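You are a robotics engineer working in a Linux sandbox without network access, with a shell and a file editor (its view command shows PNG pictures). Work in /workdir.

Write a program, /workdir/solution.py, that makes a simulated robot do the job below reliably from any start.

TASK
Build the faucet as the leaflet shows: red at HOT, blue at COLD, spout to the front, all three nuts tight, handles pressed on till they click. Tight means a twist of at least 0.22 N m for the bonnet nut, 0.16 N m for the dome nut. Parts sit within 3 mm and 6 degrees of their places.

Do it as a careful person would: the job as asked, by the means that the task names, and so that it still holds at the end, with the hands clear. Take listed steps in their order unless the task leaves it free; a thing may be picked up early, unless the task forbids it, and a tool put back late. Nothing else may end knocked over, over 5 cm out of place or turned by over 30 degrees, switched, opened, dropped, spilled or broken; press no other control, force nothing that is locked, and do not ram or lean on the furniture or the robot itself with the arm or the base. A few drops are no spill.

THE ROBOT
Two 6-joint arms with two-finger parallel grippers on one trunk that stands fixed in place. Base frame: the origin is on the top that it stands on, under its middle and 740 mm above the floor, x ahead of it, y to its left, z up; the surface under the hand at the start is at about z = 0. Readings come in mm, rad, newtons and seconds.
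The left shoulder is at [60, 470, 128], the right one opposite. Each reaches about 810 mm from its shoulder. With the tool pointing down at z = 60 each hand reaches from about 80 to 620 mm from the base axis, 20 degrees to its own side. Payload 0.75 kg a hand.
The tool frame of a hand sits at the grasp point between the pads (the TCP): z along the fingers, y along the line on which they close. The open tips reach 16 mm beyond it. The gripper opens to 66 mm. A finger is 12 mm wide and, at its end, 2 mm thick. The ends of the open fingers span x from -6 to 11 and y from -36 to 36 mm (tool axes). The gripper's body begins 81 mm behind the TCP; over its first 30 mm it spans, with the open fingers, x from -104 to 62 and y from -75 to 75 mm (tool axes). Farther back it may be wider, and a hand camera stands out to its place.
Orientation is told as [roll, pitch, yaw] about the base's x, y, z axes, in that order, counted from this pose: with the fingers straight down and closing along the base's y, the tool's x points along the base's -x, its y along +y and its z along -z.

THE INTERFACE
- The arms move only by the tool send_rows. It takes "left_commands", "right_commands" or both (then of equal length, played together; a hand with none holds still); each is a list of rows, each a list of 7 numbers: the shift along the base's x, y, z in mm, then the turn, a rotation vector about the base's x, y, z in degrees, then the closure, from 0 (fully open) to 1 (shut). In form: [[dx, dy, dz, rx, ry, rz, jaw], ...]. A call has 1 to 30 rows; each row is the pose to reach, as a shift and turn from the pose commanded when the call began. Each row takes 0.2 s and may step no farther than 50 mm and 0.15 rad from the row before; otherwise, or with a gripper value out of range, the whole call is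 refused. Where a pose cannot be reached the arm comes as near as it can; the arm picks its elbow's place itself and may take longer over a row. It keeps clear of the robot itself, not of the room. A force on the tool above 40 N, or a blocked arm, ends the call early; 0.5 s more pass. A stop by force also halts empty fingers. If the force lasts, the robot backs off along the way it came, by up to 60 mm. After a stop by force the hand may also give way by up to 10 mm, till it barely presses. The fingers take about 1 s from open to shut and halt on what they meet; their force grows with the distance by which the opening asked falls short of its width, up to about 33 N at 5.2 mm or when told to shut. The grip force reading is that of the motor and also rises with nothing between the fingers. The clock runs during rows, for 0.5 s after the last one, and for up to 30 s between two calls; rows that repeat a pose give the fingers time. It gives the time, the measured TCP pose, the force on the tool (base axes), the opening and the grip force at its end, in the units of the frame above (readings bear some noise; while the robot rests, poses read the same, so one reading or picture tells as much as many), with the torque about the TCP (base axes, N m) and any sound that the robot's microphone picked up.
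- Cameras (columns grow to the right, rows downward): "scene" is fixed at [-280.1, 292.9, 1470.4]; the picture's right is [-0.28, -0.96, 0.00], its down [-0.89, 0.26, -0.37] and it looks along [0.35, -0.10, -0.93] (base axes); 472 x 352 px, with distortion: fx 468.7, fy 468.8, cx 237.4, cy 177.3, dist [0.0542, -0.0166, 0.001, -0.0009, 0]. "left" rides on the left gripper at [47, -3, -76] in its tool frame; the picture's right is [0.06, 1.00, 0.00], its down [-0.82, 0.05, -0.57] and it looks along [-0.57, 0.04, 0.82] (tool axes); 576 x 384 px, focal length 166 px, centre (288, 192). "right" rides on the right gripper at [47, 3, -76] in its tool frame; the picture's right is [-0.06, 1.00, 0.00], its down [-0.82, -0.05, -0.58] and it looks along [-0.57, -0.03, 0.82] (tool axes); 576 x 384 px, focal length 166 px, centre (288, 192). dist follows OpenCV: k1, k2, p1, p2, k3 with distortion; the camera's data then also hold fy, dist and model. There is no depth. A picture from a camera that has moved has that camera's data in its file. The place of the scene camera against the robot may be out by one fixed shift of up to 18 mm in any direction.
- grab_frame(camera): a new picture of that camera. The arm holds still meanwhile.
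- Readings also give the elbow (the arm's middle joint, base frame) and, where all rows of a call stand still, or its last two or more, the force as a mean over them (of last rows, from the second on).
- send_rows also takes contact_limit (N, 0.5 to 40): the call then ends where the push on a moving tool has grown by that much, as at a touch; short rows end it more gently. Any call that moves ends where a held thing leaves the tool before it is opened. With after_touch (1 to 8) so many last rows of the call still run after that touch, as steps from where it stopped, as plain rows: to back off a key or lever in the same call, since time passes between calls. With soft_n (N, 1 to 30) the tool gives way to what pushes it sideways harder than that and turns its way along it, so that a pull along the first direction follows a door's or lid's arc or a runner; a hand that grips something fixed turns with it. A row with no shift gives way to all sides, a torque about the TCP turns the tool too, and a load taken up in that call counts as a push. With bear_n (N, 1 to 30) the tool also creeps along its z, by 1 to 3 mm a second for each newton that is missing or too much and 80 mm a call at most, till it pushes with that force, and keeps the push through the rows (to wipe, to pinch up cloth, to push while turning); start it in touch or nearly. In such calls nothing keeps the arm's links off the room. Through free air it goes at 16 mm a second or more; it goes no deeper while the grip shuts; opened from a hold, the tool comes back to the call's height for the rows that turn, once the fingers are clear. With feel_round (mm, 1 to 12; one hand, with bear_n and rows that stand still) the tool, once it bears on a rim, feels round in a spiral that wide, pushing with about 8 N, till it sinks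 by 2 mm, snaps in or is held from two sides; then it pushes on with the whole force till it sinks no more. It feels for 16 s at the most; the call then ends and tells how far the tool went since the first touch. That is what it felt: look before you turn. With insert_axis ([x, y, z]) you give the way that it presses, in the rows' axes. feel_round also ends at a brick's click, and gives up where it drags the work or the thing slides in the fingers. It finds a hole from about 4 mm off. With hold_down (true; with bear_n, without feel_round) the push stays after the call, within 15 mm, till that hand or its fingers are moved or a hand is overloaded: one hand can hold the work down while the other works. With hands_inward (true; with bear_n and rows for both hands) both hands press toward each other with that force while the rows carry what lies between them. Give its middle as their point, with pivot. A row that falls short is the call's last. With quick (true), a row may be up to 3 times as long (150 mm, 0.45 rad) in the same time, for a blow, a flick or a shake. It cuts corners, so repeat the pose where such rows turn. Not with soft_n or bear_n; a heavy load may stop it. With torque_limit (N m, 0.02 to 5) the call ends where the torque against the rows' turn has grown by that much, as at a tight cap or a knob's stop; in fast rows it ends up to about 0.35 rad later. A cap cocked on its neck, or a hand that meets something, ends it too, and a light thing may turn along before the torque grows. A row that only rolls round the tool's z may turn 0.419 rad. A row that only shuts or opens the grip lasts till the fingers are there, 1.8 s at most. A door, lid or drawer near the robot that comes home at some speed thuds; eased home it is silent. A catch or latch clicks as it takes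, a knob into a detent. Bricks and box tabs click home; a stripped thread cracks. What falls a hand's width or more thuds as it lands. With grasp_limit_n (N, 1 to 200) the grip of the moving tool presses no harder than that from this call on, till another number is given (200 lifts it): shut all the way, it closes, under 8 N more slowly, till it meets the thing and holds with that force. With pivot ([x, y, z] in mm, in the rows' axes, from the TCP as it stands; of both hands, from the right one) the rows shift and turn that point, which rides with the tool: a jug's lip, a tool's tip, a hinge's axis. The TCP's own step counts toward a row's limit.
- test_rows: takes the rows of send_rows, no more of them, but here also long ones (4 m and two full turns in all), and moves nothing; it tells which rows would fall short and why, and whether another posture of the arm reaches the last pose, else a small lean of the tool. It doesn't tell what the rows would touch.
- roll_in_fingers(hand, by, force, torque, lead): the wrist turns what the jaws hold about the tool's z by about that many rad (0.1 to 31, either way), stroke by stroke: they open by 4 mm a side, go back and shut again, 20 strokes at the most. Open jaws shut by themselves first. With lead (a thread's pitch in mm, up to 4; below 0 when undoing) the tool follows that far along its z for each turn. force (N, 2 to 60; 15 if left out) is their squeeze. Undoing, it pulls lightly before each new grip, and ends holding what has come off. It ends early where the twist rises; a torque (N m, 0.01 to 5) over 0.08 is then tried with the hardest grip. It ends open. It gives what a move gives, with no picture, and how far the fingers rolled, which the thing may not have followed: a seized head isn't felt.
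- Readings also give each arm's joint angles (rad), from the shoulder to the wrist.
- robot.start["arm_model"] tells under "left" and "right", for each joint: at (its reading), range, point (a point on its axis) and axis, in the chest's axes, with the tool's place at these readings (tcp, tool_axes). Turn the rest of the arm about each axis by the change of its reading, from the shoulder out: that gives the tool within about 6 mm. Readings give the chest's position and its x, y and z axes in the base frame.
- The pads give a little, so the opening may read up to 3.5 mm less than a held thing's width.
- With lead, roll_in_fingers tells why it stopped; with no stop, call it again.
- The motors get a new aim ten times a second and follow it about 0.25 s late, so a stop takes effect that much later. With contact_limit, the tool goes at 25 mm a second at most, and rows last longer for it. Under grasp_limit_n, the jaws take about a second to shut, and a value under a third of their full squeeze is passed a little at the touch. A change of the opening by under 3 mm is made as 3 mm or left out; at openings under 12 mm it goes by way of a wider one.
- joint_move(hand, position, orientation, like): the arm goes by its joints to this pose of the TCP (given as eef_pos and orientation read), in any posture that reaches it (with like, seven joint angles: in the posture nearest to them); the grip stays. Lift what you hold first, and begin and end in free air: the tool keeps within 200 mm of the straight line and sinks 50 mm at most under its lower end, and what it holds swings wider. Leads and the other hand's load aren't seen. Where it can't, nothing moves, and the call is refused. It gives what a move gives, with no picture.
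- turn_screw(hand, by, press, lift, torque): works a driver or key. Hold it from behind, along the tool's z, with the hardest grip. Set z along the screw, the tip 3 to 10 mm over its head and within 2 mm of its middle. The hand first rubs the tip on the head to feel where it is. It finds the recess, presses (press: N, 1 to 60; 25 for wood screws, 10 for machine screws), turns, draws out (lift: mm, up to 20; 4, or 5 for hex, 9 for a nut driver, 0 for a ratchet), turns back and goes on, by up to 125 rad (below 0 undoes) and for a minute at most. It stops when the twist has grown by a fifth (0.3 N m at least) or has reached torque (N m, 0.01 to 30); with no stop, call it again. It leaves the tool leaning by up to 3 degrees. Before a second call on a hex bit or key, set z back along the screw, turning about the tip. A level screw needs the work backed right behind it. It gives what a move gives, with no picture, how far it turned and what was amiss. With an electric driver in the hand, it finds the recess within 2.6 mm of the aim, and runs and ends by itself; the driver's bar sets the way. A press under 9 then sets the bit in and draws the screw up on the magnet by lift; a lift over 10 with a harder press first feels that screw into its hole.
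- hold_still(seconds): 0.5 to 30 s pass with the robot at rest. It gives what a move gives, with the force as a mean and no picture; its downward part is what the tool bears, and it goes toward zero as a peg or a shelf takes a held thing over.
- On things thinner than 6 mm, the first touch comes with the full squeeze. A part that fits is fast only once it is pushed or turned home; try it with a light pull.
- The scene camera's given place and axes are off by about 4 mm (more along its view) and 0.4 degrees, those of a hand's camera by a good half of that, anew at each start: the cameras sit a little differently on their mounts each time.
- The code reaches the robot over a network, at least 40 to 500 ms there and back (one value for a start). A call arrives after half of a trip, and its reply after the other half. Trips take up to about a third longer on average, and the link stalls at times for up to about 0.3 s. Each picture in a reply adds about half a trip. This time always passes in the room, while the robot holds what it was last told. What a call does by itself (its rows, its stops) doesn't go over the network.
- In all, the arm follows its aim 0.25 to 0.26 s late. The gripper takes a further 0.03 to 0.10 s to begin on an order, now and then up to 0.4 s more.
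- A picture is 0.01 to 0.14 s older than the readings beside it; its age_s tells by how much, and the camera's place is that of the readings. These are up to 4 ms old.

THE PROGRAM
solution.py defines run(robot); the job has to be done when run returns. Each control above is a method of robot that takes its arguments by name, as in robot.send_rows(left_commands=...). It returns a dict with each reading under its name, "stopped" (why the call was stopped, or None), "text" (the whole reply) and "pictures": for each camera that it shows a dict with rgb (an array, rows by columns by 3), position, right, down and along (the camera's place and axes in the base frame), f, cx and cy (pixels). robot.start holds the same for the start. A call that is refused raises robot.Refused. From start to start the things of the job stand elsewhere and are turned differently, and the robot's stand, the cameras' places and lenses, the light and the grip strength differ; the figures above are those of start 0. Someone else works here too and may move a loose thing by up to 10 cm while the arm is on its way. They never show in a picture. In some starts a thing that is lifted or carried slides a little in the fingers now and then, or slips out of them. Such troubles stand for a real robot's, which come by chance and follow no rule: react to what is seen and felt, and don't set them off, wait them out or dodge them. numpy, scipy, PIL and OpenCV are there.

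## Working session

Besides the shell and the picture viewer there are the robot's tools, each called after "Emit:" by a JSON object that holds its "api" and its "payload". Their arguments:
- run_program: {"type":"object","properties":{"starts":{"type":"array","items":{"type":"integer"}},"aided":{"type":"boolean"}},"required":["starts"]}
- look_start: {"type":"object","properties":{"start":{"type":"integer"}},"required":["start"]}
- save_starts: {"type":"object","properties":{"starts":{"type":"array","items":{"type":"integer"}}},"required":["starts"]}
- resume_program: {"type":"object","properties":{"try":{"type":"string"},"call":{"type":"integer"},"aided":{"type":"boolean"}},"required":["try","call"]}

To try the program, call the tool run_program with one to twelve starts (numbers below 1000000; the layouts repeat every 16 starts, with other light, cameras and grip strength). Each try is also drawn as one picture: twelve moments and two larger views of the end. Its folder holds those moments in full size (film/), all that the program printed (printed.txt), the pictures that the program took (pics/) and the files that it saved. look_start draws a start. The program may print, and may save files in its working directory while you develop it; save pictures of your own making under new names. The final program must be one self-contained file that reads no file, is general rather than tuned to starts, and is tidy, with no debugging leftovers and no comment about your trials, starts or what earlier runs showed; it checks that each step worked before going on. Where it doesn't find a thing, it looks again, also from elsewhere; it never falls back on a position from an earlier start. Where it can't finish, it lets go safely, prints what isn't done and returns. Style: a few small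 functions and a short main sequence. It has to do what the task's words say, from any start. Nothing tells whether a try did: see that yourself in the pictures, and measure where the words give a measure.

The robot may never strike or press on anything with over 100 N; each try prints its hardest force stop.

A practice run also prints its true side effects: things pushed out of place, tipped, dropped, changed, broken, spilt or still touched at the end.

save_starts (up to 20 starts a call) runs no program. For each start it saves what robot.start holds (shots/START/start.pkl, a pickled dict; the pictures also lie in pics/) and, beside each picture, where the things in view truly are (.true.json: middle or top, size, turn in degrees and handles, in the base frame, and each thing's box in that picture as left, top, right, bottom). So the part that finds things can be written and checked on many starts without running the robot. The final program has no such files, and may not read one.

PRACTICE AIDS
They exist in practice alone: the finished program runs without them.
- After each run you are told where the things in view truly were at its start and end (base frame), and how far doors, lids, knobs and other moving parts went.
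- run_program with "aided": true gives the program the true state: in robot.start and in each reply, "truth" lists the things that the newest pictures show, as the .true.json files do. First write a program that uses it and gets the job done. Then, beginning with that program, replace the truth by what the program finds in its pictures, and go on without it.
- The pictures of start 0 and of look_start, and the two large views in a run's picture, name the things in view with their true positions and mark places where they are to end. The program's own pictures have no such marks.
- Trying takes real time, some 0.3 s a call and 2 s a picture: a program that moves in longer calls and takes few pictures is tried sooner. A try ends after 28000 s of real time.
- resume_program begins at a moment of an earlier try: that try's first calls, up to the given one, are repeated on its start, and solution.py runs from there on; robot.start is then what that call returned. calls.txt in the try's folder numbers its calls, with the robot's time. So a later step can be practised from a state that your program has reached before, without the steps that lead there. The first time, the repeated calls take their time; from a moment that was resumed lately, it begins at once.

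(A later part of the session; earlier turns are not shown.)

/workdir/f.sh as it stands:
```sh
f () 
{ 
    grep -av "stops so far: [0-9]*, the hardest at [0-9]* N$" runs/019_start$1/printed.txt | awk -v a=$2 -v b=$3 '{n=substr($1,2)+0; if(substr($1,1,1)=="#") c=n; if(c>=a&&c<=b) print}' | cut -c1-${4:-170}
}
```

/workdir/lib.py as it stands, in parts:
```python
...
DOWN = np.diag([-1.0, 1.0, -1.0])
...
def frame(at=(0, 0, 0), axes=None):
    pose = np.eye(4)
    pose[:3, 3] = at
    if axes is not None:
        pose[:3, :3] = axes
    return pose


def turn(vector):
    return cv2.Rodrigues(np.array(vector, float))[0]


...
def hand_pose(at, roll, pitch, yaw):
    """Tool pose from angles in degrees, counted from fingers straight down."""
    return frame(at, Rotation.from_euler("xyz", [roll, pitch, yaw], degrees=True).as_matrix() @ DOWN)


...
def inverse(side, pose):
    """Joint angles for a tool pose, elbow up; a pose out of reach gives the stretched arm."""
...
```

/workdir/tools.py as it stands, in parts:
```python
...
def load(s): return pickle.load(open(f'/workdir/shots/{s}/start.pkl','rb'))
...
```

View /workdir/runs/019_start32/film.png

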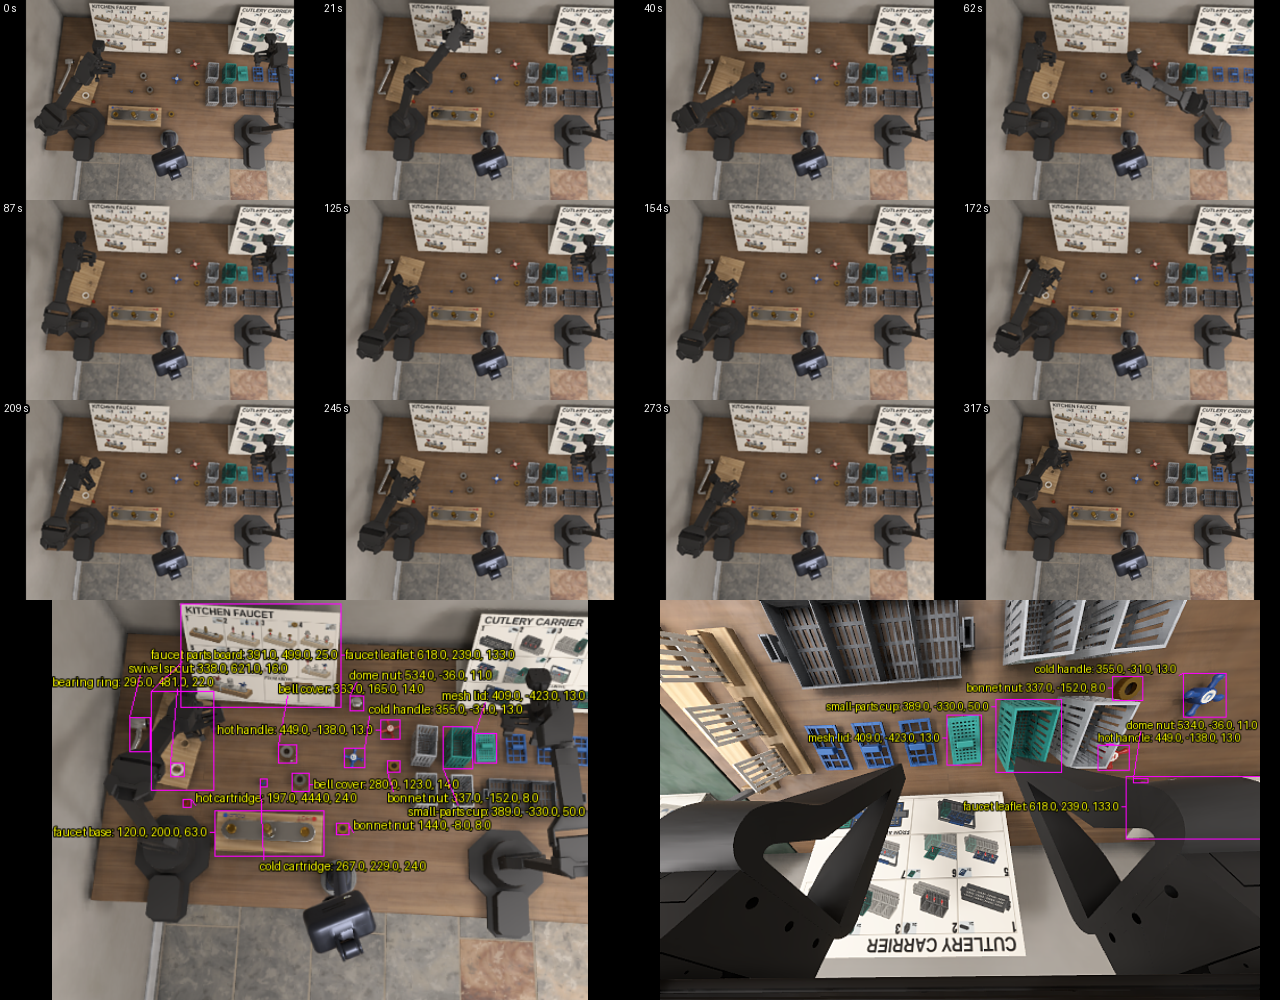

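```bash
cd /workdir && cat > /tmp/t.py <<'E'
from off import *
D=pickle.load(open('runs/019_start32/log.pkl','rb'))
for i in list(range(40,53))+[153,154,155,156]:
    n,k,r=D['log'][i]
    if 'left_commands' in k: print(i+1,len(k['left_commands']),np.array(k['left_commands'][-1][:3]),np.array(r['left_eef_pos']),np.degrees(r['left_orientation']),np.round(r['left_joint angles'],2).tolist(),np.array(r['left_contact_force']),[l for l in r['text'].split('\n') if not l.startswith(('left','right','chest','t:'))])
print(D['log'][46][2]['text']); print(D['log'][46][2].keys())
E
./py /tmp/t.py; sed -n 60,126p src/a_geometry.py
```

```text
42 10 [-134.4   -0.6 -180.5] [195.8 440.4  91.7] [-2.   1.1 34.3] [0.16, -0.68, 0.0, 2.62, 0.04, 1.2, 0.74] [ 3.4 -0.3  1.5] []
44 4 [ -1.    0.6 -31. ] [195.1 440.1  76.5] [-1.4  1.7 34.3] [0.16, -0.64, 0.0, 2.65, 0.04, 1.14, 0.74] [0.7 1.  3.3] []
46 3 [ -0.1   1.  -14.8] [194.8 439.8  76.1] [-1.4  1.8 34.2] [0.16, -0.64, 0.0, 2.66, 0.04, 1.14, 0.74] [-0.1  1.   3.8] []
47 2 [ -3.5   0.9 -14. ] [194.7 439.9  76. ] [-1.3  1.8 34.2] [0.16, -0.64, 0.0, 2.66, 0.04, 1.14, 0.74] [-1.4  0.4  3.9] []
48 2 [ -2.    0.7 -10.9] [194.8 439.8  75.9] [-1.3  1.8 34.2] [0.16, -0.64, 0.0, 2.66, 0.04, 1.14, 0.74] [0.1 1.2 2.3] []
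49 2 [ -2.7   1.  -10.5] [194.6 439.7  75.6] [-1.3  1.9 34.2] [0.16, -0.64, 0.0, 2.66, 0.04, 1.14, 0.74] [-1.3 -0.6  1.1] []
50 4 [-1.5  0.5 -6.2] [194.6 439.8  75.5] [-1.3  1.9 34.2] [0.16, -0.64, 0.0, 2.66, 0.04, 1.14, 0.74] [-0.6 -0.3  2.1] []
51 2 [0. 0. 0.] [194.6 439.8  75.4] [-1.3  1.9 34.2] [0.16, -0.64, 0.0, 2.66, 0.04, 1.13, 0.74] [ 0.3 -0.6  1.2] []
52 2 [11.2 -3.2 38.2] [204.  437.2 109.9] [-2.1  1.2 33.7] [0.17, -0.67, 0.0, 2.55, 0.04, 1.26, 0.74] [ 0.1 -0.2 -3.6] []
53 2 [0. 0. 0.] [204.3 436.9 110.8] [-2.3  1.1 33.6] [0.17, -0.68, 0.0, 2.55, 0.04, 1.26, 0.74] [ 2.9 -1.  -2.6] []
154 2 [ 32.2  -8.1 -21.5] [222.8 434.9  62.6] [-1.8  1.9 49.4] [0.16, -0.5, 0.0, 2.62, 0.05, 1.01, 0.99] [-3.8  1.5  0.3] []
155 2 [0. 0. 0.] [223.  433.9  62.2] [-1.8  2.1 49.5] [0.16, -0.49, 0.0, 2.62, 0.06, 1.01, 0.99] [-0.6  1.1 -1.7] []
156 6 [ 47.7  -9.9 -10.5] [270.7 424.4  52.8] [-3.1  1.7 49. ] [0.16, -0.3, 0.0, 2.51, 0.07, 0.9, 0.98] [-4.   0.6  0.6] []
157 10 [203.2 -15.4 -64.3] [410.5 408.   29.9] [-4.2  2.9 21.3] [0.13, 0.2, 0.0, 2.02, 0.11, 0.94, 0.43] [-0.5  1.   1.8] ['stops so far: 1, the hardest at 40 N', 'stopped in row 7 (left hand): the force on the tool passed its limit at 40 N (the readings are from after the stop); the commanded pose is now the measured one']
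t: 125.8
left_eef_pos: [194.7, 439.9, 76.0]
left_orientation: [-0.023, 0.032, 0.597]
left_contact_force: [-1.4, 0.4, 3.9]
left_ft_torque: [0.01, 0.11, 0.0]
left_finger_gap: 40.0
left_gripper_force: 0.0
left_joint angles: [0.164, -0.642, 0.0, 2.655, 0.044, 1.136, 0.744]
left_elbow: [-70.0, 492.1, 404.0]
left hand out of reach, approached as far as the arm can: row 1 (row 1: the arm would meet the robot's body; short by 14.0 mm and 0.017 rad)
right_eef_pos: [353.1, -428.8, 271.8]
right_orientation: [0.0, -0.01, -0.064]
right_contact_force: [-2.6, -1.1, -1.9]
right_ft_torque: [0.05, 0.1, 0.01]
right_finger_gap: 65.9
right_gripper_force: 0.0
right_joint angles: [0.141, -0.208, 0.0, 1.653, -0.002, 1.688, 0.206]
right_elbow: [55.8, -471.0, 434.0]
left joints allow a turn about the tool's z of: [1.222, 0.0]
chest position: [-0.0, 0.0, 128.1]
chest axes: [[1.0, 0.0, 0.0], [0.0, 1.0, 0.0], [0.0, 0.0, 1.0]]
dict_keys(['stopped', 'text', 't', 'left_eef_pos', 'left_orientation', 'left_contact_force', 'left_ft_torque', 'left_finger_gap', 'left_gripper_force', 'left_joint angles', 'left_elbow', 'left hand out of reach, approached as far as the arm can', 'right_eef_pos', 'right_orientation', 'right_contact_force', 'right_ft_torque', 'right_finger_gap', 'right_gripper_force', 'right_joint angles', 'right_elbow', "left joints allow a turn about the tool's z of", 'chest position', 'chest axes', 'truth', 'pictures'])


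def apply(pose, points):
    return np.asarray(points, float) @ pose[:3, :3].T + pose[:3, 3]


def shifted(pose, by):
    return frame(by) @ pose


def unit(v):
    return v / np.maximum(np.linalg.norm(v, axis=-1, keepdims=True), 1e-9)


def wrap(angle, period=2 * np.pi):
    return (angle + period / 2) % period - period / 2


def heading(v):
    return np.arctan2(v[1], v[0])


def plane_grid(origin, across, up, width, height):
    columns, rows = np.meshgrid(np.arange(width), np.arange(height))
    return np.array(origin) + columns[..., None] * np.array(across) + rows[..., None] * np.array(up)


def hand_pose(at, roll, pitch, yaw):
    """Tool pose from angles in degrees, counted from fingers straight down."""
    return frame(at, Rotation.from_euler("xyz", [roll, pitch, yaw], degrees=True).as_matrix() @ DOWN)


# -------------------------------------------------------------- kinematics

SHOULDERS = {"left": np.array([60.0, 470.0, 128.0]), "right": np.array([60.0, -470.0, 128.0])}
UPPER_ARM = np.array([59.55, 0.0, 300.0])
FOREARM, HAND_LENGTH = 300.0, 199.75
JOINT_LOW = np.array([-2.9, -1.7, 0.3, -2.9, 0.2, -2.95])
JOINT_HIGH = np.array([2.9, 1.17, 3.02, 2.9, 2.12, 2.95])
STRETCHED = 0.5


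def forward(side, q):
    axes = turn_z(q[0]) @ turn_y(q[1])
    elbow = SHOULDERS[side] + axes @ UPPER_ARM
    axes = axes @ turn_y(q[2])
    wrist = elbow + FOREARM * axes[:, 2]
    axes = axes @ turn_z(q[3]) @ turn_y(q[4]) @ turn_z(q[5])
    return frame(wrist + HAND_LENGTH * axes[:, 2], axes)


def inverse(side, pose):
    """Joint angles for a tool pose, elbow up; a pose out of reach gives the stretched arm."""
    wrist = pose[:3, 3] - HAND_LENGTH * pose[:3, 2] - SHOULDERS[side]
    upper, bend = np.linalg.norm(UPPER_ARM), np.arctan2(UPPER_ARM[0], UPPER_ARM[2])
    span = min(np.linalg.norm(wrist), upper + FOREARM - 1e-6)
    inner = np.arccos((upper ** 2 + span ** 2 - FOREARM ** 2) / (2 * upper * span))
    knee = np.arccos((upper ** 2 + FOREARM ** 2 - span ** 2) / (2 * upper * FOREARM))
    q = [heading(wrist), np.arctan2(np.hypot(*wrist[:2]), wrist[2]) - inner - bend, np.pi - knee + bend]
    rest = (turn_z(q[0]) @ turn_y(q[1] + q[2])).T @ pose[:3, :3]
    return np.array(q + [heading(rest[:, 2]), np.arccos(np.clip(rest[2, 2], -1, 1)), np.arctan2(rest[2, 1], -rest[2, 0])])


def within_limits(q):
    return bool(np.all(q > JOINT_LOW) and np.all(q < JOINT_HIGH))
```

```bash
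cd /workdir && cat > /tmp/t.py <<'E'
from off import *
for run in sorted(glob.glob('runs/019*')):
    D=pickle.load(open(run+'/log.pkl','rb')); keys=Counter(); ex={}
    for i,(n,k,r) in enumerate(D['log']):
        for key in r:
            if not key.startswith(('left_','right_','chest')) and key not in('t','text','stopped','truth','pictures') and 'allow a turn' not in key: keys[key]+=1; ex.setdefault(key,(i+1,r[key],r.get('left_eef_pos')))
    print(run,{k:(v,ex[k]) for k,v in keys.items() if k not in('stops so far',)})
E
./py /tmp/t.py | cut -c1-420; . f.sh; f 41 735 800 150
```

```text
runs/019_start32 {'taken': (44, (3, '', None)), 'left hand out of reach, approached as far as the arm can': (30, (44, "row 2 (row 2: the arm would meet the robot's body; short by 5.0 mm and 0.0 rad)", [195.1, 440.1, 76.5])), 'stopped in row 7 (left hand)': (1, (157, 'the force on the tool passed its limit at 40 N (the readings are from after the stop); the commanded pose is now the measured one', [410.5, 408.0, 29.9]
runs/019_start33 {'taken': (136, (3, '', None)), 'stopped in row 9 (left hand)': (1, (166, 'the torque grew by the amount asked; the commanded pose is now the measured one', [353.7, 271.4, 88.1])), 'stopped in row 19 (left hand)': (1, (262, 'the torque grew by the amount asked; the commanded pose is now the measured one', [346.3, 70.0, 88.1])), 'stopped in row 6 (left hand)': (1, (324, 'the held thing left the tool; 
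runs/019_start34 {'taken': (135, (3, '', None)), 'stopped in row 15 (left hand)': (1, (186, 'the torque grew by the amount asked; the commanded pose is now the measured one', [10.2, 248.9, 86.3])), 'stopped in row 17 (left hand)': (1, (262, 'the torque grew by the amount asked; the commanded pose is now the measured one', [214.3, 272.6, 85.8])), 'stopped in row 4 (left hand)': (1, (434, 'the force on the tool passed 
runs/019_start36 {'taken': (133, (3, '', None)), 'stopped in row 11 (left hand)': (2, (204, 'the torque grew by the amount asked; the commanded pose is now the measured one', [331.2, 249.3, 88.0])), 'stopped in row 20 (left hand)': (1, (288, 'the torque grew by the amount asked; the commanded pose is now the measured one', [302.4, 50.7, 90.6])), 'heard': (2, (666, 'snap', [330.4, 252.1, 134.3]))}
runs/019_start38 {'taken': (102, (3, '', None)), 'stopped in row 11 (left hand)': (1, (237, 'the torque grew by the amount asked; the commanded pose is now the measured one', [363.8, 72.9, 91.0])), 'stopped in row 13 (left hand)': (1, (345, 'the torque grew by the amount asked; the commanded pose is now the measured one', [408.2, 267.8, 89.3]))}
runs/019_start39 {'taken': (91, (3, '', None)), 'stopped in row 6 (left hand)': (1, (202, 'the torque grew by the amount asked; the commanded pose is now the measured one', [341.6, 7.4, 88.6])), 'stopped in row 29 (left hand)': (1, (296, 'the torque grew by the amount asked; the commanded pose is now the measured one', [323.6, 214.6, 87.8]))}
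runs/019_start40 {'taken': (78, (3, '', None)), 'stopped in row 11 (left hand)': (1, (167, 'the torque grew by the amount asked; the commanded pose is now the measured one', [368.8, 272.1, 86.5])), 'stopped in row 19 (left hand)': (1, (261, 'the torque grew by the amount asked; the commanded pose is now the measured one', [358.0, 72.4, 85.8])), 'stopped in row 6 (left hand)': (1, (266, 'the torque grew by the amount 
runs/019_start41 {'taken': (160, (3, '', None)), 'stopped in row 10 (left hand)': (1, (213, 'the torque grew by the amount asked; the commanded pose is now the measured one', [386.7, 256.2, 91.6])), 'stopped in row 18 (left hand)': (1, (310, 'the torque grew by the amount asked; the commanded pose is now the measured one', [380.8, 55.2, 92.3])), 'stopped in row 14 (left hand)': (1, (625, 'the torque grew by the amoun
runs/019_start42 {'taken': (111, (3, '', None)), 'stopped in row 11 (left hand)': (1, (240, 'the torque grew by the amount asked; the commanded pose is now the measured one', [320.5, 151.5, 87.6])), 'stopped in row 23 (left hand)': (1, (333, 'the torque grew by the amount asked; the commanded pose is now the measured one', [119.3, 171.8, 87.6])), 'stopped in row 5 (left hand)': (1, (357, 'the held thing left the tool
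runs/019_start44 {'taken': (131, (3, '', None)), 'stopped in row 7 (left hand)': (1, (171, 'the torque grew by the amount asked; the commanded pose is now the measured one', [353.5, 270.4, 87.0])), 'stopped in row 14 (left hand)': (1, (268, 'the torque grew by the amount asked; the commanded pose is now the measured one', [348.5, 68.1, 86.3])), 'stopped in row 8 (left hand)': (1, (574, 'the torque grew by the amount 
runs/019_start46 {'taken': (88, (3, '', None)), 'stopped in row 12 (left hand)': (1, (235, 'the torque grew by the amount asked; the commanded pose is now the measured one', [284.1, 74.2, 87.5]))}
runs/019_start47 {'taken': (92, (3, '', None))}
#735 lower: [382.8 261.5 133.3] miss [0.7 1.  1.2] F [ 0.5 -0.9  1.8] Tz -0.02 q6 -1.33 gap 26.2
#736 lower: [382.5 260.6 131.3] miss [0.4 0.1 2.2] F [ 1.3 -0.7  1.8] Tz 0.02 q6 -1.32 gap 26.2
#737 lower: [383.8 259.8 128.2] miss [ 1.8 -0.6  2.1] F [ 0.8 -0.1  1.4] Tz -0.02 q6 -1.33 gap 26.2
#738 lower: [383.8 259.8 128. ] miss [ 1.8 -0.6  4.9] F [-1.9  0.7 11.8] Tz -0.10 q6 -1.33 gap 26.2
#739 rock: [384.8 261.1 127.8] miss [2.7 0.6 4.7] F [ 6.7 -3.8  0.3] Tz -0.05 q6 -1.33 gap 26.2
#740 rock: [384.6 262.7 128.4] miss [2.5 2.3 5.3] F [ 5.9 -4.2 -1.2] Tz 0.00 q6 -1.31 gap 26.2
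#741 rock: [383.3 258.1 128.7] miss [ 1.3 -2.4  5.6] F [ 6.1 -2.8 -0.4] Tz -0.02 q6 -1.32 gap 26.2
#742 base: base [378.3 158.3  -0.3] tilt 0 yaw -91.7 score 0.76/0.85 true-seen [  7.7  -0.3 -19.2] foot 0 tilt 0 yaw -91
#742 held: hot handle [382.6 257.  105.3] tilt 1 yaw -2.1 score 0.81/0.87 hand [ 0.9  0.3 23.1] true-seen [ 4.6 -1.1  3.7] foot 107 tilt 2 yaw -92
#742 offset: [ 1.3 -2.9 13.5]
#744 base: base [378.3 158.5  -0.2] tilt 0 yaw -91.7 score 0.75/0.82 true-seen [  7.7  -0.5 -19.3] foot 0 tilt 0 yaw -91
#744 held: hot handle [384.  259.8 129.1] tilt 1 yaw -1.8 score 0.82/0.86 hand [ 0.9  0.3 23.3] true-seen [ 4.1 -2.   3.9] foot 131 tilt 2 yaw -91
#744 offset: [ 2.8 -0.2 37.3]
#750 base: base [378.2 158.3  -0.1] tilt 0 yaw -91.8 score 0.74/0.84 true-seen [  7.8  -0.3 -19.4] foot 0 tilt 0 yaw -91
#750 held: hot handle [382.  259.7 113.2] tilt 0 yaw -1.6 score 0.80/0.87 hand [ 0.9  0.3 23.1] true-seen [ 4.  -1.7  2.8] foot 116 tilt 1 yaw -91
#750 offset: [ 0.8 -0.1 21.3]
#751 lower: [382.  260.7 133.1] miss [-0.2  0.4  1. ] F [1.3 0.2 2.5] Tz 0.00 q6 -1.33 gap 26.2
#752 lower: [381.4 261.2 129.4] miss [-0.7  0.9  0.3] F [ 0.6 -0.5  1.7] Tz 0.00 q6 -1.33 gap 26.2
#753 lower: [381.9 260.8 128.1] miss [-0.2  0.5  2. ] F [0.  0.2 6.4] Tz -0.03 q6 -1.33 gap 26.2
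#754 lower: [382.1 260.9 127.9] miss [-0.   0.6  4.8] F [ 2.9 -1.   4.3] Tz -0.03 q6 -1.33 gap 26.2
#755 rock: [383.8 262.1 125.2] miss [1.7 1.8 2.1] F [ 6.6 -2.6 -1.2] Tz 0.01 q6 -1.34 gap 26.2
#756 lower: [383.3 262.1 120.7] miss [1.1 1.8 1.6] F [2.7 0.6 3.1] Tz 0.01 q6 -1.33 gap 26.2
#757 lower: [383.4 262.  116.5] miss [1.3 1.7 1.4] F [0.8 0.9 3.5] Tz -0.02 q6 -1.33 gap 26.2
#758 base: base [378.2 158.3  -0.3] tilt 0 yaw -91.8 score 0.72/0.91 true-seen [  7.8  -0.3 -19.2] foot 0 tilt 0 yaw -91
#758 held: hot handle [382.2 261.3  93.6] tilt 0 yaw -2.1 score 0.82/0.87 hand [ 1.2  0.3 22.8] true-seen [ 4.9 -1.3  3.4] foot 96 tilt 1 yaw -91
#758 offset: [0.9 1.4 2. ]
#763 base: base [378.1 158.3  -0.5] tilt 0 yaw -91.6 score 0.68/0.84 true-seen [  7.9  -0.3 -19. ] foot 0 tilt 0 yaw -91
#763 inspect: hot handle [381.2 260.   93. ] tilt 0 yaw 177.6 score 0.77/0.87 true-seen [ 5.8 -0.1  0. ] foot 93 tilt 0 yaw -91
#769 press: [381.5 261.8 136.7] miss [-1.6  0.7 -2.3] F [ 4.3 -2.4  1.2] Tz -0.03 q6 -1.10 gap 5.0
#770 press: [381.7 261.3 135.8] miss [-1.5  0.2 -0.2] F [ 4.2 -2.5  1.8] Tz 0.01 q6 -1.10 gap 5.0
#771 press: [382.9 262.1 135.6] miss [-0.2  1.   2.7] F [ 1.8 -0.9  1. ] Tz -0.01 q6 -1.10 gap 5.0
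#772 press: [382.9 261.8 134. ] miss [-0.2  0.7  4.1] F [ 3.5 -1.4  9.6] Tz -0.04 q6 -1.10 gap 5.1
#773 press: [383.1 261.5 133.9] miss [-0.1  0.4  7. ] F [ 3.5 -0.5 11.7] Tz -0.02 q6 -1.10 gap 5.1
#774 press: [383.1 261.6 133.9] miss [-0.1  0.5  9.9] F [ 0.9 -0.3 15. ] Tz -0.03 q6 -1.10 gap 5.4
#775 press: [383.1 261.4 133.8] miss [-0.   0.3 12.8] F [-1.6  3.  17.4] Tz -0.04 q6 -1.10 gap 5.8
#776  !! heard: snap
#776 press: [383.1 261.6 132.8] miss [-0.   0.5 14.8] F [-3.6  4.  22.4] Tz -0.07 q6 -1.10 gap 6.1
#779 base: base [378.5 158.4  -0.6] tilt 0 yaw -91.6 score 0.67/0.86 true-seen [  7.5  -0.4 -18.9] foot 0 tilt 0 yaw -91
#779 inspect: hot handle [380.8 259.4  94.7] tilt 1 yaw 177.4 score 0.78/0.86 true-seen [ 6.3  0.7 -2.7] foot 92 tilt 0 yaw -91
#784 press: [381.3 260.9 137.3] miss [-1.7 -0.8 -3.4] F [ 1.8 -1.3  2.1] Tz -0.02 q6 -1.35 gap 4.5
#785 press: [382.1 261.8 140.8] miss [-0.9  0.1  3.1] F [ 6.4 -4.2  0.1] Tz 0.02 q6 -1.35 gap 4.5
#786 press: [382.6 261.1 132.9] miss [-0.4 -0.6 -1.8] F [ 1.2 -0.6  6.8] Tz -0.06 q6 -1.35 gap 4.6
#787 press: [382.6 261.1 132.9] miss [-0.4 -0.6  1.2] F [ 2.  -1.5 11.1] Tz -0.10 q6 -1.36 gap 4.6
#788 press: [382.7 261.  132.7] miss [-0.3 -0.8  4.1] F [ 0.5 -0.2 14.3] Tz -0.06 q6 -1.36 gap 5.0
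#789 press: [382.8 260.8 132.7] miss [-0.3 -0.9  7. ] F [-2.   1.  17.9] Tz -0.05 q6 -1.36 gap 5.4
#790 press: [383.  260.6 132.6] miss [-0.1 -1.1  9.9] F [-4.4  2.3 24.2] Tz -0.08 q6 -1.36 gap 6.1
#791 press: [383.  260.5 132.6] miss [ 0.  -1.2 12.9] F [-5.6  4.3 28.1] Tz -0.12 q6 -1.36 gap 6.2
#792 press: [383.  260.5 132.5] miss [-0.  -1.3 15.8] F [-5.6  3.9 31.8] Tz -0.13 q6 -1.36 gap 6.4
#793 press: [383.1 260.2 132.5] miss [ 0.1 -1.6 18.9] F [-8.7  5.3 37.4] Tz -0.10 q6 -1.36 gap 6.9
#794  !! stops so far: 1, the hardest at 44 N stopped in row 2 (left hand): the force on the tool passed its limit at 44 N (the readings are from afte
#794 press: [384.2 259.2 133.3] miss [0. 0. 0.] F [-0.3 -1.1  1.4] Tz 0.03 q6 -1.36 gap 10.7
#797 base: base [378.3 158.4  -0.5] tilt 0 yaw -91.6 score 0.69/0.91 true-seen [  7.7  -0.4 -19. ] foot 0 tilt 0 yaw -91
#797 inspect: hot handle [380.7 259.5  94.6] tilt 1 yaw 178.6 score 0.79/0.90 true-seen [ 6.4  0.5 -2.6] foot 92 tilt 0 yaw -91
```

```bash
cd /workdir && cat > /tmp/t.py <<'E'
from off import *
import sys
run,a,b=sys.argv[1],int(sys.argv[2]),int(sys.argv[3])
D=pickle.load(open(f'runs/{run}/log.pkl','rb'))
side='left'
def rp(r): return hand_pose(r[side+'_eef_pos'],*np.degrees(r[side+'_orientation']))
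C=frame(D['start'][side+'_eef_pos'],DOWN)
for i,(n,k,r) in enumerate(D['log']):
    if side+'_commands' in k:
        row=np.array(k[side+'_commands'][-1]); C=frame(C[:3,3]+row[:3],turn(np.radians(row[3:6]))@C[:3,:3])
        if a<=i+1<=b:
            qo,qm=inverse(side,C),inverse(side,rp(r))
            print(i+1,len(k[side+'_commands']),'order',((qo-q0)*1e3)[:5] if 'q0' in dir() else '','meas-order',((qm-qo)*1e3),'q6 %.2f'%qm[5],np.array(r[side+'_eef_pos']),np.array(r[side+'_contact_force']),r[side+'_finger_gap'],'STOP' if r['stopped'] else '')
            if 'q0' not in dir(): q0=qo
        if r['stopped']: C=rp(r)
E
cp /tmp/t.py jt.py; ./py jt.py 019_start40 220 270
```

```text
221 7 order  meas-order [ -4.2  14.2 -30.9  15.5  29.2 -17.3] q6 -2.84 [371.8  68.9  88.9] [ 1.4 -2.5  2.1] 45.8 
222 2 order [  0.  -29.2  13.7  -2.5 -13.5] meas-order [ -4.1  42.9 -40.1  17.8  37.7 -22.7] q6 -2.84 [371.7  69.   87.8] [ 4.9 -6.   0.4] 45.8 
223 2 order [ -0.  -35.   24.6  -4.9 -22.7] meas-order [ -4.7  45.5 -33.1  15.7  31.6 -25.4] q6 -2.84 [369.9  69.4  84.2] [ 4.7 -6.5 -1.1] 45.8 
224 2 order [  0.9 -39.2  26.2  -4.9 -25. ] meas-order [ -5.3  48.3 -36.5  15.2  35.  -20.7] q6 -2.83 [370.1  69.2  85.4] [ 5.5 -7.9 -0.6] 45.8 
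225 2 order [  0.9 -39.2  26.2  -4.9 -25. ] meas-order [ -4.4  46.8 -34.5  16.8  36.2 -18.2] q6 -2.83 [370.3  70.2  85.6] [ 1.8 -1.5  0.3] 33.0 
226 22 order [ -4.1 -25.3  16.2  -0.5 -19.4] meas-order [  7.4  22.8  -4.3  -9.2  -2.8 -11. ] q6 0.03 [370.8  68.3  84.8] [ 5.2 -5.8  0. ] 33.0 
227 23 order [ -4.1 -25.3  16.2  -0.5 -19.4] meas-order [ -6.2  40.  -33.5   7.8  52.8 -27.9] q6 2.86 [365.4  69.5  84.7] [-0.3 -0.1 -0.3] 33.0 
228 2 order [-11.1 -13.1   3.4  -2.5  10.9] meas-order [  0.7  38.9 -39.9  10.   44.3 -20. ] q6 2.86 [365.5  69.4  84.8] [-5.1  7.2 -2.4] 33.0 
229 2 order [-11.1 -13.1   3.4  -2.5  10.9] meas-order [  0.8  37.7 -37.7  11.6  41.5 -20.1] q6 2.86 [365.8  69.6  84.7] [ 0.4 -0.5  0.4] 46.0 
230 22 order [-11.1 -26.9  13.4  -2.5   5.3] meas-order [  8.7  31.7 -12.5 -13.3   9.5  -0.5] q6 0.03 [364.6  69.6  84.4] [ 7.3 -9.3  0.6] 46.0 
231 23 order [-11.1 -26.9  13.4  -2.5   5.3] meas-order [ -4.5  26.7 -31.1  18.6  36.4 -18.2] q6 -2.83 [364.1  69.7  92.4] [-4.6  7.7 -2.8] 46.0 
233 2 order [ -6.2 -52.2  46.3  -5.5 -32.1] meas-order [ -7.1  49.  -42.5  18.6  39.5 -20.6] q6 -2.83 [365.4  68.9  87.5] [ 6.8 -8.9  0.5] 46.0 
234 2 order [ -6.2 -52.2  46.3  -5.5 -32.1] meas-order [ -7.   42.3 -30.4  18.   32.1 -17.4] q6 -2.83 [364.5  70.   87.3] [-0.9 -0.4 -3.3] 33.0 
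235 6 order [-10.1 -41.3  41.1  -2.1 -31.1] meas-order [ -4.6  30.1 -21.8  18.9  26.7 -32.4] q6 -2.31 [364.6  70.   87. ] [ 5.  -6.2  4. ] 33.0 
236 30 order [-10.1 -41.3  41.1  -2.1 -31.1] meas-order [  2.   20.4  -3.4   2.    2.3 -23. ] q6 -0.81 [364.9  69.7  86.5] [ 4.1 -4.8  0.5] 33.0 
237 30 order [-10.1 -41.3  41.1  -2.1 -31.1] meas-order [  2.8  24.   -8.2 -14.2  19.2 -14.5] q6 0.69 [361.3  69.8  86.1] [-6.8  7.6 -2.9] 33.0 
238 30 order [-10.1 -41.3  41.1  -2.1 -31.1] meas-order [ -0.8  38.5 -32.4  -3.2  47.2 -21.2] q6 2.17 [361.7  69.9  85.9] [-3.5  4.5 -0.5] 33.0 
239 15 order [-10.1 -41.3  41.1  -2.1 -31.1] meas-order [ -4.7  40.1 -34.8   7.9  51.2 -27.5] q6 2.86 [361.7  70.2  85.8] [-0.8  1.6 -0.2] 32.8 
240 2 order [-14.4 -31.9  31.7  -5.5  -7. ] meas-order [ -0.9  31.7 -27.4  10.6  30.9 -16.8] q6 2.87 [361.2  70.2  85.9] [-4.5  4.  -2. ] 32.8 
241 2 order [-14.4 -31.9  31.7  -5.5  -7. ] meas-order [ -0.9  31.6 -26.9  11.6  30.8 -15.9] q6 2.87 [361.3  70.4  85.8] [ 0.8 -1.7  0.5] 45.8 
242 22 order [-14.4 -31.9  31.7  -5.5 -12.6] meas-order [  6.5  30.7 -13.3 -13.5  10.2   7.5] q6 0.04 [361.4  68.3  82.3] [ 6.4 -9.1 -0.2] 45.8 
243 23 order [-14.4 -31.9  31.7  -5.5 -12.6] meas-order [ -3.7  26.6 -28.7  17.5  35.6 -17.9] q6 -2.83 [361.6  69.6  88.8] [-3.4  5.9 -1.6] 45.8 
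245 2 order [-14.4 -68.3  72.8  -5.5 -46.1] meas-order [ -3.2  43.4 -32.7  17.7  32.8 -18.6] q6 -2.83 [360.8  71.1  87.8] [ 7.4 -8.1  0.3] 45.8 
246 2 order [-14.4 -68.3  72.8  -5.5 -46.1] meas-order [ -2.5  42.9 -31.9  17.7  32.5 -17.9] q6 -2.83 [361.   71.4  87.8] [ 0.4 -1.6 -1.4] 32.8 
247 30 order [-16.6 -52.8  61.7  -2.1 -40.5] meas-order [  0.7  22.6 -12.1  12.7  10.4 -28.8] q6 -1.34 [361.9  70.6  87.6] [ 4.1 -4.1  0. ] 32.5 
248 30 order [-16.6 -52.8  61.7  -2.1 -40.5] meas-order [  7.2  19.4  -5.1 -12.4   4.2 -14.5] q6 0.18 [360.3  70.   87.2] [ 2.7 -4.   0.3] 32.5 
249 30 order [-16.6 -52.8  61.7  -2.1 -40.5] meas-order [  3.2  33.8 -29.5 -12.8  41.2 -19.8] q6 1.67 [357.7  69.9  87.2] [-3.7  3.8  0.2] 32.2 
250 25 order [-16.6 -52.8  61.7  -2.1 -40.5] meas-order [ -4.9  34.2 -30.3   9.8  46.2 -31.5] q6 2.86 [357.5  70.8  87.2] [-5.7  7.2  0.3] 32.2 
251 2 order [-21.2 -48.5  55.7  -3.6 -21.4] meas-order [  0.3  33.7 -30.8  10.   34.6 -17.3] q6 2.86 [357.6  70.8  87.2] [-3.9  5.8 -1.3] 32.2 
252 2 order [-21.2 -48.5  55.7  -3.6 -21.4] meas-order [  0.3  34.3 -31.4  11.9  35.2 -17.7] q6 2.86 [357.9  71.   87.1] [ 2.2 -0.5  0.3] 46.2 
253 22 order [-21.2 -63.   65.4  -3.6 -27. ] meas-order [  6.5  27.9  -7.9 -11.    3.   -3.4] q6 0.03 [356.6  70.5  87.8] [ 3.4 -5.1 -1.4] 46.2 
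254 23 order [-21.2 -63.   65.4  -3.6 -27. ] meas-order [ -2.4  24.6 -20.8  19.   25.9 -18.8] q6 -2.83 [357.1  72.2  93.2] [ 1.3 -2.2  0.5] 46.2 
256 2 order [-21.2 -47.7  87.7  -7.1 -53. ] meas-order [ -2.7  18.3 -31.6  18.3  34.9 -19.5] q6 -2.83 [356.3  71.6  85.4] [-2.6  3.4 -0.1] 46.2 
257 2 order [-16.3 -77.5  67.7  -7.1 -53. ] meas-order [ -2.   44.8 -20.2  15.5  35.  -18.3] q6 -2.83 [359.5  71.   89.5] [ 0.2 -0.4 -4.8] 46.2 
258 2 order [-27.3 -77.5  88.2  -7.1 -53. ] meas-order [ -1.   42.3 -33.3  17.4  32.7 -19.7] q6 -2.83 [355.   69.4  88.6] [ 6.8 -8.9  0. ] 46.2 
259 2 order [-16.3 -48.4  88.2  -7.1 -53. ] meas-order [ -5.8  13.5 -25.7  17.4  24.7 -18.5] q6 -2.83 [357.2  71.6  86.2] [ 1.4 -1.5  3.3] 46.2 
260 2 order [-16.3 -48.4  88.2  -7.1 -53. ] meas-order [ -3.4  14.6 -25.8  14.1  26.9 -19.3] q6 -2.83 [357.4  72.3  85.7] [-2.7  2.2  4. ] 32.5 
261 30 order [-20.1 -62.2  79.   -2.6 -48.2] meas-order [  -1.8   25.1  -11.5   18.2   14.5 -631.2] q6 -1.95 [358.   72.4  85.8] [-1.3  1.  -0.9] 32.5 STOP
262 3 order [-20.2 -66.8  92.9   3.6 -61.7] meas-order [  1.4  20.   -8.3   4.    6.9 -17.7] q6 -1.93 [358.   72.4  85.7] [ 7.7 -9.   0.4] 32.5 
263 3 order [-20.2 -66.8  92.9   3.6 -61.7] meas-order [  2.9  19.6  -7.7   0.5   6.6 -15.4] q6 -1.91 [358.   72.5  85.7] [ 5.6 -7.  -3.4] 32.5 
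264 3 order [-20.2 -66.8  92.9   3.6 -61.7] meas-order [  3.1  15.9  -0.9  -0.   -1.8 -18.1] q6 -1.90 [358.   72.5  85.6] [  7.7 -10.   -0.8] 32.5 
265 30 order [-20.2 -66.8  92.9   3.6 -61.7] meas-order [ -2.1  22.8 -13.7 -20.5  28.6 -10.8] q6 -0.40 [351.   70.9  85.9] [ -4.8   4.1 -10.7] 32.5 
266 30 order [-20.2 -66.8  92.9   3.6 -61.7] meas-order [   -5.5    25.6   -16.6   -20.1    36.  -1281.7] q6 -0.18 [349.2  70.6  85.4] [ 2.1 -2.9 -1.1] 32.5 STOP
267 3 order [-24.1 -71.1 101.7 -28.4 -53.7] meas-order [ -1.1  17.9  -5.2  10.5   4.3 -39.2] q6 -0.18 [349.1  70.8  85.4] [ 6.4 -8.8 -1.3] 32.5 
268 3 order [-24.1 -71.1 101.7 -28.4 -53.7] meas-order [ -0.7  17.8  -5.1   9.5   4.1 -53.5] q6 -0.17 [349.1  70.8  85.4] [ 3.7 -5.7 -6.2] 32.5 
269 3 order [-24.1 -71.1 101.7 -28.4 -53.7] meas-order [  0.4  17.5  -4.4   6.4   3.6 -58.7] q6 -0.16 [349.   70.8  85.4] [ 1.  -2.8 -6.9] 32.5 
270 2 order [-22.1 -83.5 122.7 -33.8 -78.1] meas-order [  0.4  19.9  -8.4   6.6   8.1 -17.6] q6 -0.16 [348.9  71.   85.4] [ 5.2 -7.4  0.2] 32.5 
```

```bash
cd /workdir && ./py jt.py 019_start40 140 182 | cut -c1-150; cat > /tmp/t.py <<'E'
from off import *
D=pickle.load(open(f'runs/019_start40/log.pkl','rb'))
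print(D['log'][166][2]['text'])
E
./py /tmp/t.py | grep -v "^right\|^chest"
```

```text
140 23 order  meas-order [ 2.2  9.4  3.7 -3.6 10.8  8.4] q6 -2.83 [372.3 272.3  87.3] [-0.5  0.3 -1.7] 46.2 
142 2 order [ -2.6 -18.4   9.7   3.6  -5.9] meas-order [ 5.8 19.  -1.3 -6.1  7.9  9. ] q6 -2.82 [373.1 272.5  89.3] [ 6.  -3.6 -0.5] 46.2 
143 2 order [-5.   7.6  9.7  5.9 -5.9] meas-order [ 4.9 -1.2  0.  -3.9  6.9  6.8] q6 -2.83 [372.5 272.4  86.8] [-0.9  0.1  1.3] 46.2 
144 2 order [-5.   7.6  9.7  5.9 -5.9] meas-order [ 2.9 -0.7  0.2 -1.1  7.6  3.6] q6 -2.83 [372.2 272.3  86.6] [ 1.9 -0.2  5.4] 32.0 
145 23 order [-2.9 -5.   3.5  3.8 -2.7] meas-order [-5.9 11.1  9.2  2.4  7.6 -6.2] q6 -0.09 [369.7 271.3  86.1] [ 1.4 -1.3 -4.4] 32.0 
146 30 order [-2.9 -5.   3.5  3.8 -2.7] meas-order [-6.  11.1  9.7 -1.2  9.4 -7.2] q6 1.41 [368.9 271.   86. ] [-1.2 -1.8 -4.1] 32.0 
147 30 order [-2.9 -5.   3.5  3.8 -2.7] meas-order [-4.6 11.4  9.6  0.4 12.6 -8.5] q6 2.86 [368.8 272.   85.9] [-3.6  1.  -5.5] 32.0 
148 2 order [-9.  -3.3  8.4  6.2  3.9] meas-order [ 1.6  9.7  4.7 -1.9  6.   4.1] q6 2.86 [368.8 272.   85.9] [ 0.7 -0.2 -4.7] 32.0 
149 2 order [-9.  -3.3  8.4  6.2  3.9] meas-order [ 1.8  9.7  5.1 -1.9  5.6  5.3] q6 2.86 [368.8 272.1  85.8] [ 2.7 -0.6  0.4] 46.0 
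150 22 order [-9.  -3.3  8.4  6.2  3.9] meas-order [-2.1  7.9  7.4  4.9  7.6  2.5] q6 0.01 [367.8 272.5  85.9] [ 0.7  1.6 -1.3] 46.0 
151 23 order [-9.  -3.3  8.4  6.2  3.9] meas-order [0.3 8.8 3.9 0.6 8.8 5.4] q6 -2.83 [368.6 272.1  86.5] [ 0.1  0.  -0.3] 46.0 
153 2 order [ -4.5 -25.8  19.9   6.2  -6.3] meas-order [-4.1 17.3 -2.8 -1.7 12.   2.5] q6 -2.83 [368.7 271.6  90.3] [ 5.7 -4.  -1. ] 46.0 
154 2 order [ -4.5 -25.8  19.9   6.2  -6.3] meas-order [-1.1 16.1 -1.6 -3.5 10.4  1.2] q6 -2.84 [369.1 272.3  90.4] [ 2.5 -1.9  0. ] 32.5 
155 30 order [ -6.1 -12.4  15.4   3.8  -6.4] meas-order [  0.2   5.8   0.2  -0.2  10.3 -10.5] q6 -1.36 [369.8 271.9  90. ] [-2.6  2.   0.2] 32.5 
156 30 order [ -6.1 -12.4  15.4   3.8  -6.4] meas-order [-0.   5.3  1.6 -0.8  6.8 -8.4] q6 0.13 [369.9 271.6  89.8] [ 1.8 -1.6  3.5] 32.5 
157 30 order [ -6.1 -12.4  15.4   3.8  -6.4] meas-order [-0.9  6.1  2.7 -2.9  7.4 -5.4] q6 1.62 [369.1 271.3  89.2] [0.3 0.1 0.6] 32.5 
158 26 order [ -6.1 -12.4  15.4   3.8  -6.4] meas-order [-0.7  4.1  5.8 -1.   5.9 -8.9] q6 2.86 [368.8 272.   89.1] [ 2.3 -0.8 -0.1] 32.5 
159 2 order [ -7.2 -16.4  17.4   4.8  -8.2] meas-order [ 0.4  8.1  3.9 -1.9  7.7  0.4] q6 2.86 [368.8 272.   89.1] [1.9 0.2 0.2] 32.5 
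160 2 order [ -7.2 -16.4  17.4   4.8  -8.2] meas-order [ 0.2  8.2  3.6 -1.9  7.8  2.2] q6 2.86 [368.8 271.9  89.1] [ 1.1  0.2 -0.9] 46.5 
161 22 order [ -7.2 -16.4  17.4   4.8  -8.2] meas-order [-2.4  8.1  3.1  3.8  8.9 -1.7] q6 0.01 [368.8 272.   89.3] [ 0.5  0.7 -0.7] 46.5 
162 23 order [ -7.2 -16.4  17.4   4.8  -8.2] meas-order [-1.2  8.3  2.1  1.5  9.5  3.8] q6 -2.83 [369.  271.9  89.5] [ 1.7 -1.   0.4] 46.5 
164 2 order [-7.2 -1.1  9.8  4.8 -8.2] meas-order [ 0.1 -2.4 11.2 -1.7  7.5  4.5] q6 -2.83 [368.7 272.   87.4] [-4.8  2.6 -0.2] 46.5 
165 2 order [-7.2 -1.1  9.8  4.8 -8.2] meas-order [ 0.9  0.7  9.3 -0.7  9.2  4.9] q6 -2.83 [369.1 272.3  86.8] [-0.7  1.8  2.8] 33.0 
166 30 order [ -6.3 -12.6  14.8   3.8  -6.5] meas-order [ -0.8  12.8   4.1   1.7   8.1 -12.6] q6 -1.36 [369.  272.3  86.6] [-1.2  0.2 -8.7] 33.0 
167 30 order [ -6.3 -12.6  14.8   3.8  -6.5] meas-order [   -0.9    13.3     3.8     0.3     8.8 -1033. ] q6 -0.89 [368.8 272.1  86.5] [ 3.4 -1.6  0.9
168 3 order [-7.6 -7.6 14.1  6.1 -5.5] meas-order [ -0.4   7.6   5.6  -0.2   6.2 -19.1] q6 -0.90 [368.8 272.1  86.5] [-1.3  0.6 -2.5] 33.0 
169 3 order [-7.6 -7.6 14.1  6.1 -5.5] meas-order [ -0.4   7.6   5.6  -0.2   6.2 -37.1] q6 -0.90 [368.8 272.1  86.5] [-2.2  0.2 -2.4] 33.0 
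170 3 order [-7.6 -7.6 14.1  6.1 -5.5] meas-order [ -0.5   7.6   5.6  -0.2   6.2 -51.1] q6 -0.89 [368.8 272.1  86.5] [-1.6  0.7 -2.4] 33.0 
171 3 order [-7.6 -7.6 14.1  6.1 -5.5] meas-order [ -0.4   7.8   5.3  -0.1   6.2 -57.1] q6 -0.88 [368.9 272.1  86.5] [-1.6  0.8 -1.1] 33.0 
172 3 order [-7.6 -7.6 14.1  6.1 -5.5] meas-order [ -0.5   7.7   5.4   0.1   6.  -57.3] q6 -0.86 [368.9 272.1  86.5] [-1.2 -0.2 -2. ] 33.0 
173 2 order [-8.4 -8.3 14.9  8.1 -7.2] meas-order [ 0.4  8.4  4.5 -2.   7.7  0.5] q6 -0.86 [368.9 272.1  86.5] [-1.3  0.9 -2.9] 33.0 
174 2 order [-8.4 -8.3 14.9  8.1 -7.2] meas-order [-0.9  7.5  4.6  1.8  1.8 -9.5] q6 -0.87 [370.  271.6  86.8] [ 0.6  0.4 -0.6] 46.0 
175 2 order [ -9.7  -9.2  15.   11.8 -13.1] meas-order [ 1.2  9.4  2.4 -0.8  5.5 -9.3] q6 -0.89 [371.2 271.4  87. ] [-0.9  0.3 -1.8] 46.0 
176 2 order [ -9.7  -9.2  15.   11.8 -13.1] meas-order [  0.7   8.6   2.8   0.2   3.9 -11.1] q6 -0.89 [371.4 271.3  87.2] [-0.9  1.1 -2.2] 46.0 
177 6 order [-13.8 -80.4 -90.4  11.8 148.9] meas-order [  1.6  14.4   5.9   1.1   0.7 -15.4] q6 -0.89 [371.5 270.2 140. ] [ 1.   0.2 -4.4] 46.0 
178 4 order [-119.6 -198.9   -3.     1.8  194.4] meas-order [ 7.5 10.  -9.   2.2 -0.9 -5.8] q6 -0.93 [324.3 258.7 162.1] [ 5.  -4.3  0.2] 66.0 
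180 18 order [ -839.9   682.6 -1031.6    31.3    87.1] meas-order [  7.8  -6.8  24.9 -17.1  -4.7  -4.4] q6 -0.08 [ 167.5 -128.3   68.4] [-2.  12.2 -0.
182 4 order [ -839.4   734.  -1034.     31.3    38.1] meas-order [  7.8   3.    4.  -17.    6.4  -4.5] q6 -0.08 [ 169.2 -136.3   41. ] [-1.7  8.7  1. 
t: 360.5
left_eef_pos: [368.8, 272.1, 86.5]
left_orientation: [0.012, 0.002, 0.316]
left_contact_force: [3.4, -1.6, 0.9]
left_ft_torque: [0.03, 0.19, -0.08]
left_finger_gap: 33.0
left_gripper_force: 27.2
left_joint angles: [0.574, 0.134, 0.0, 1.888, -0.007, 1.129, 0.892]
left_elbow: [142.9, 416.0, 417.0]
left joints allow a turn about the tool's z of: [3.84, -2.094]
stopped in row 11 (left hand): the torque grew by the amount asked; the commanded pose is now the measured one
```

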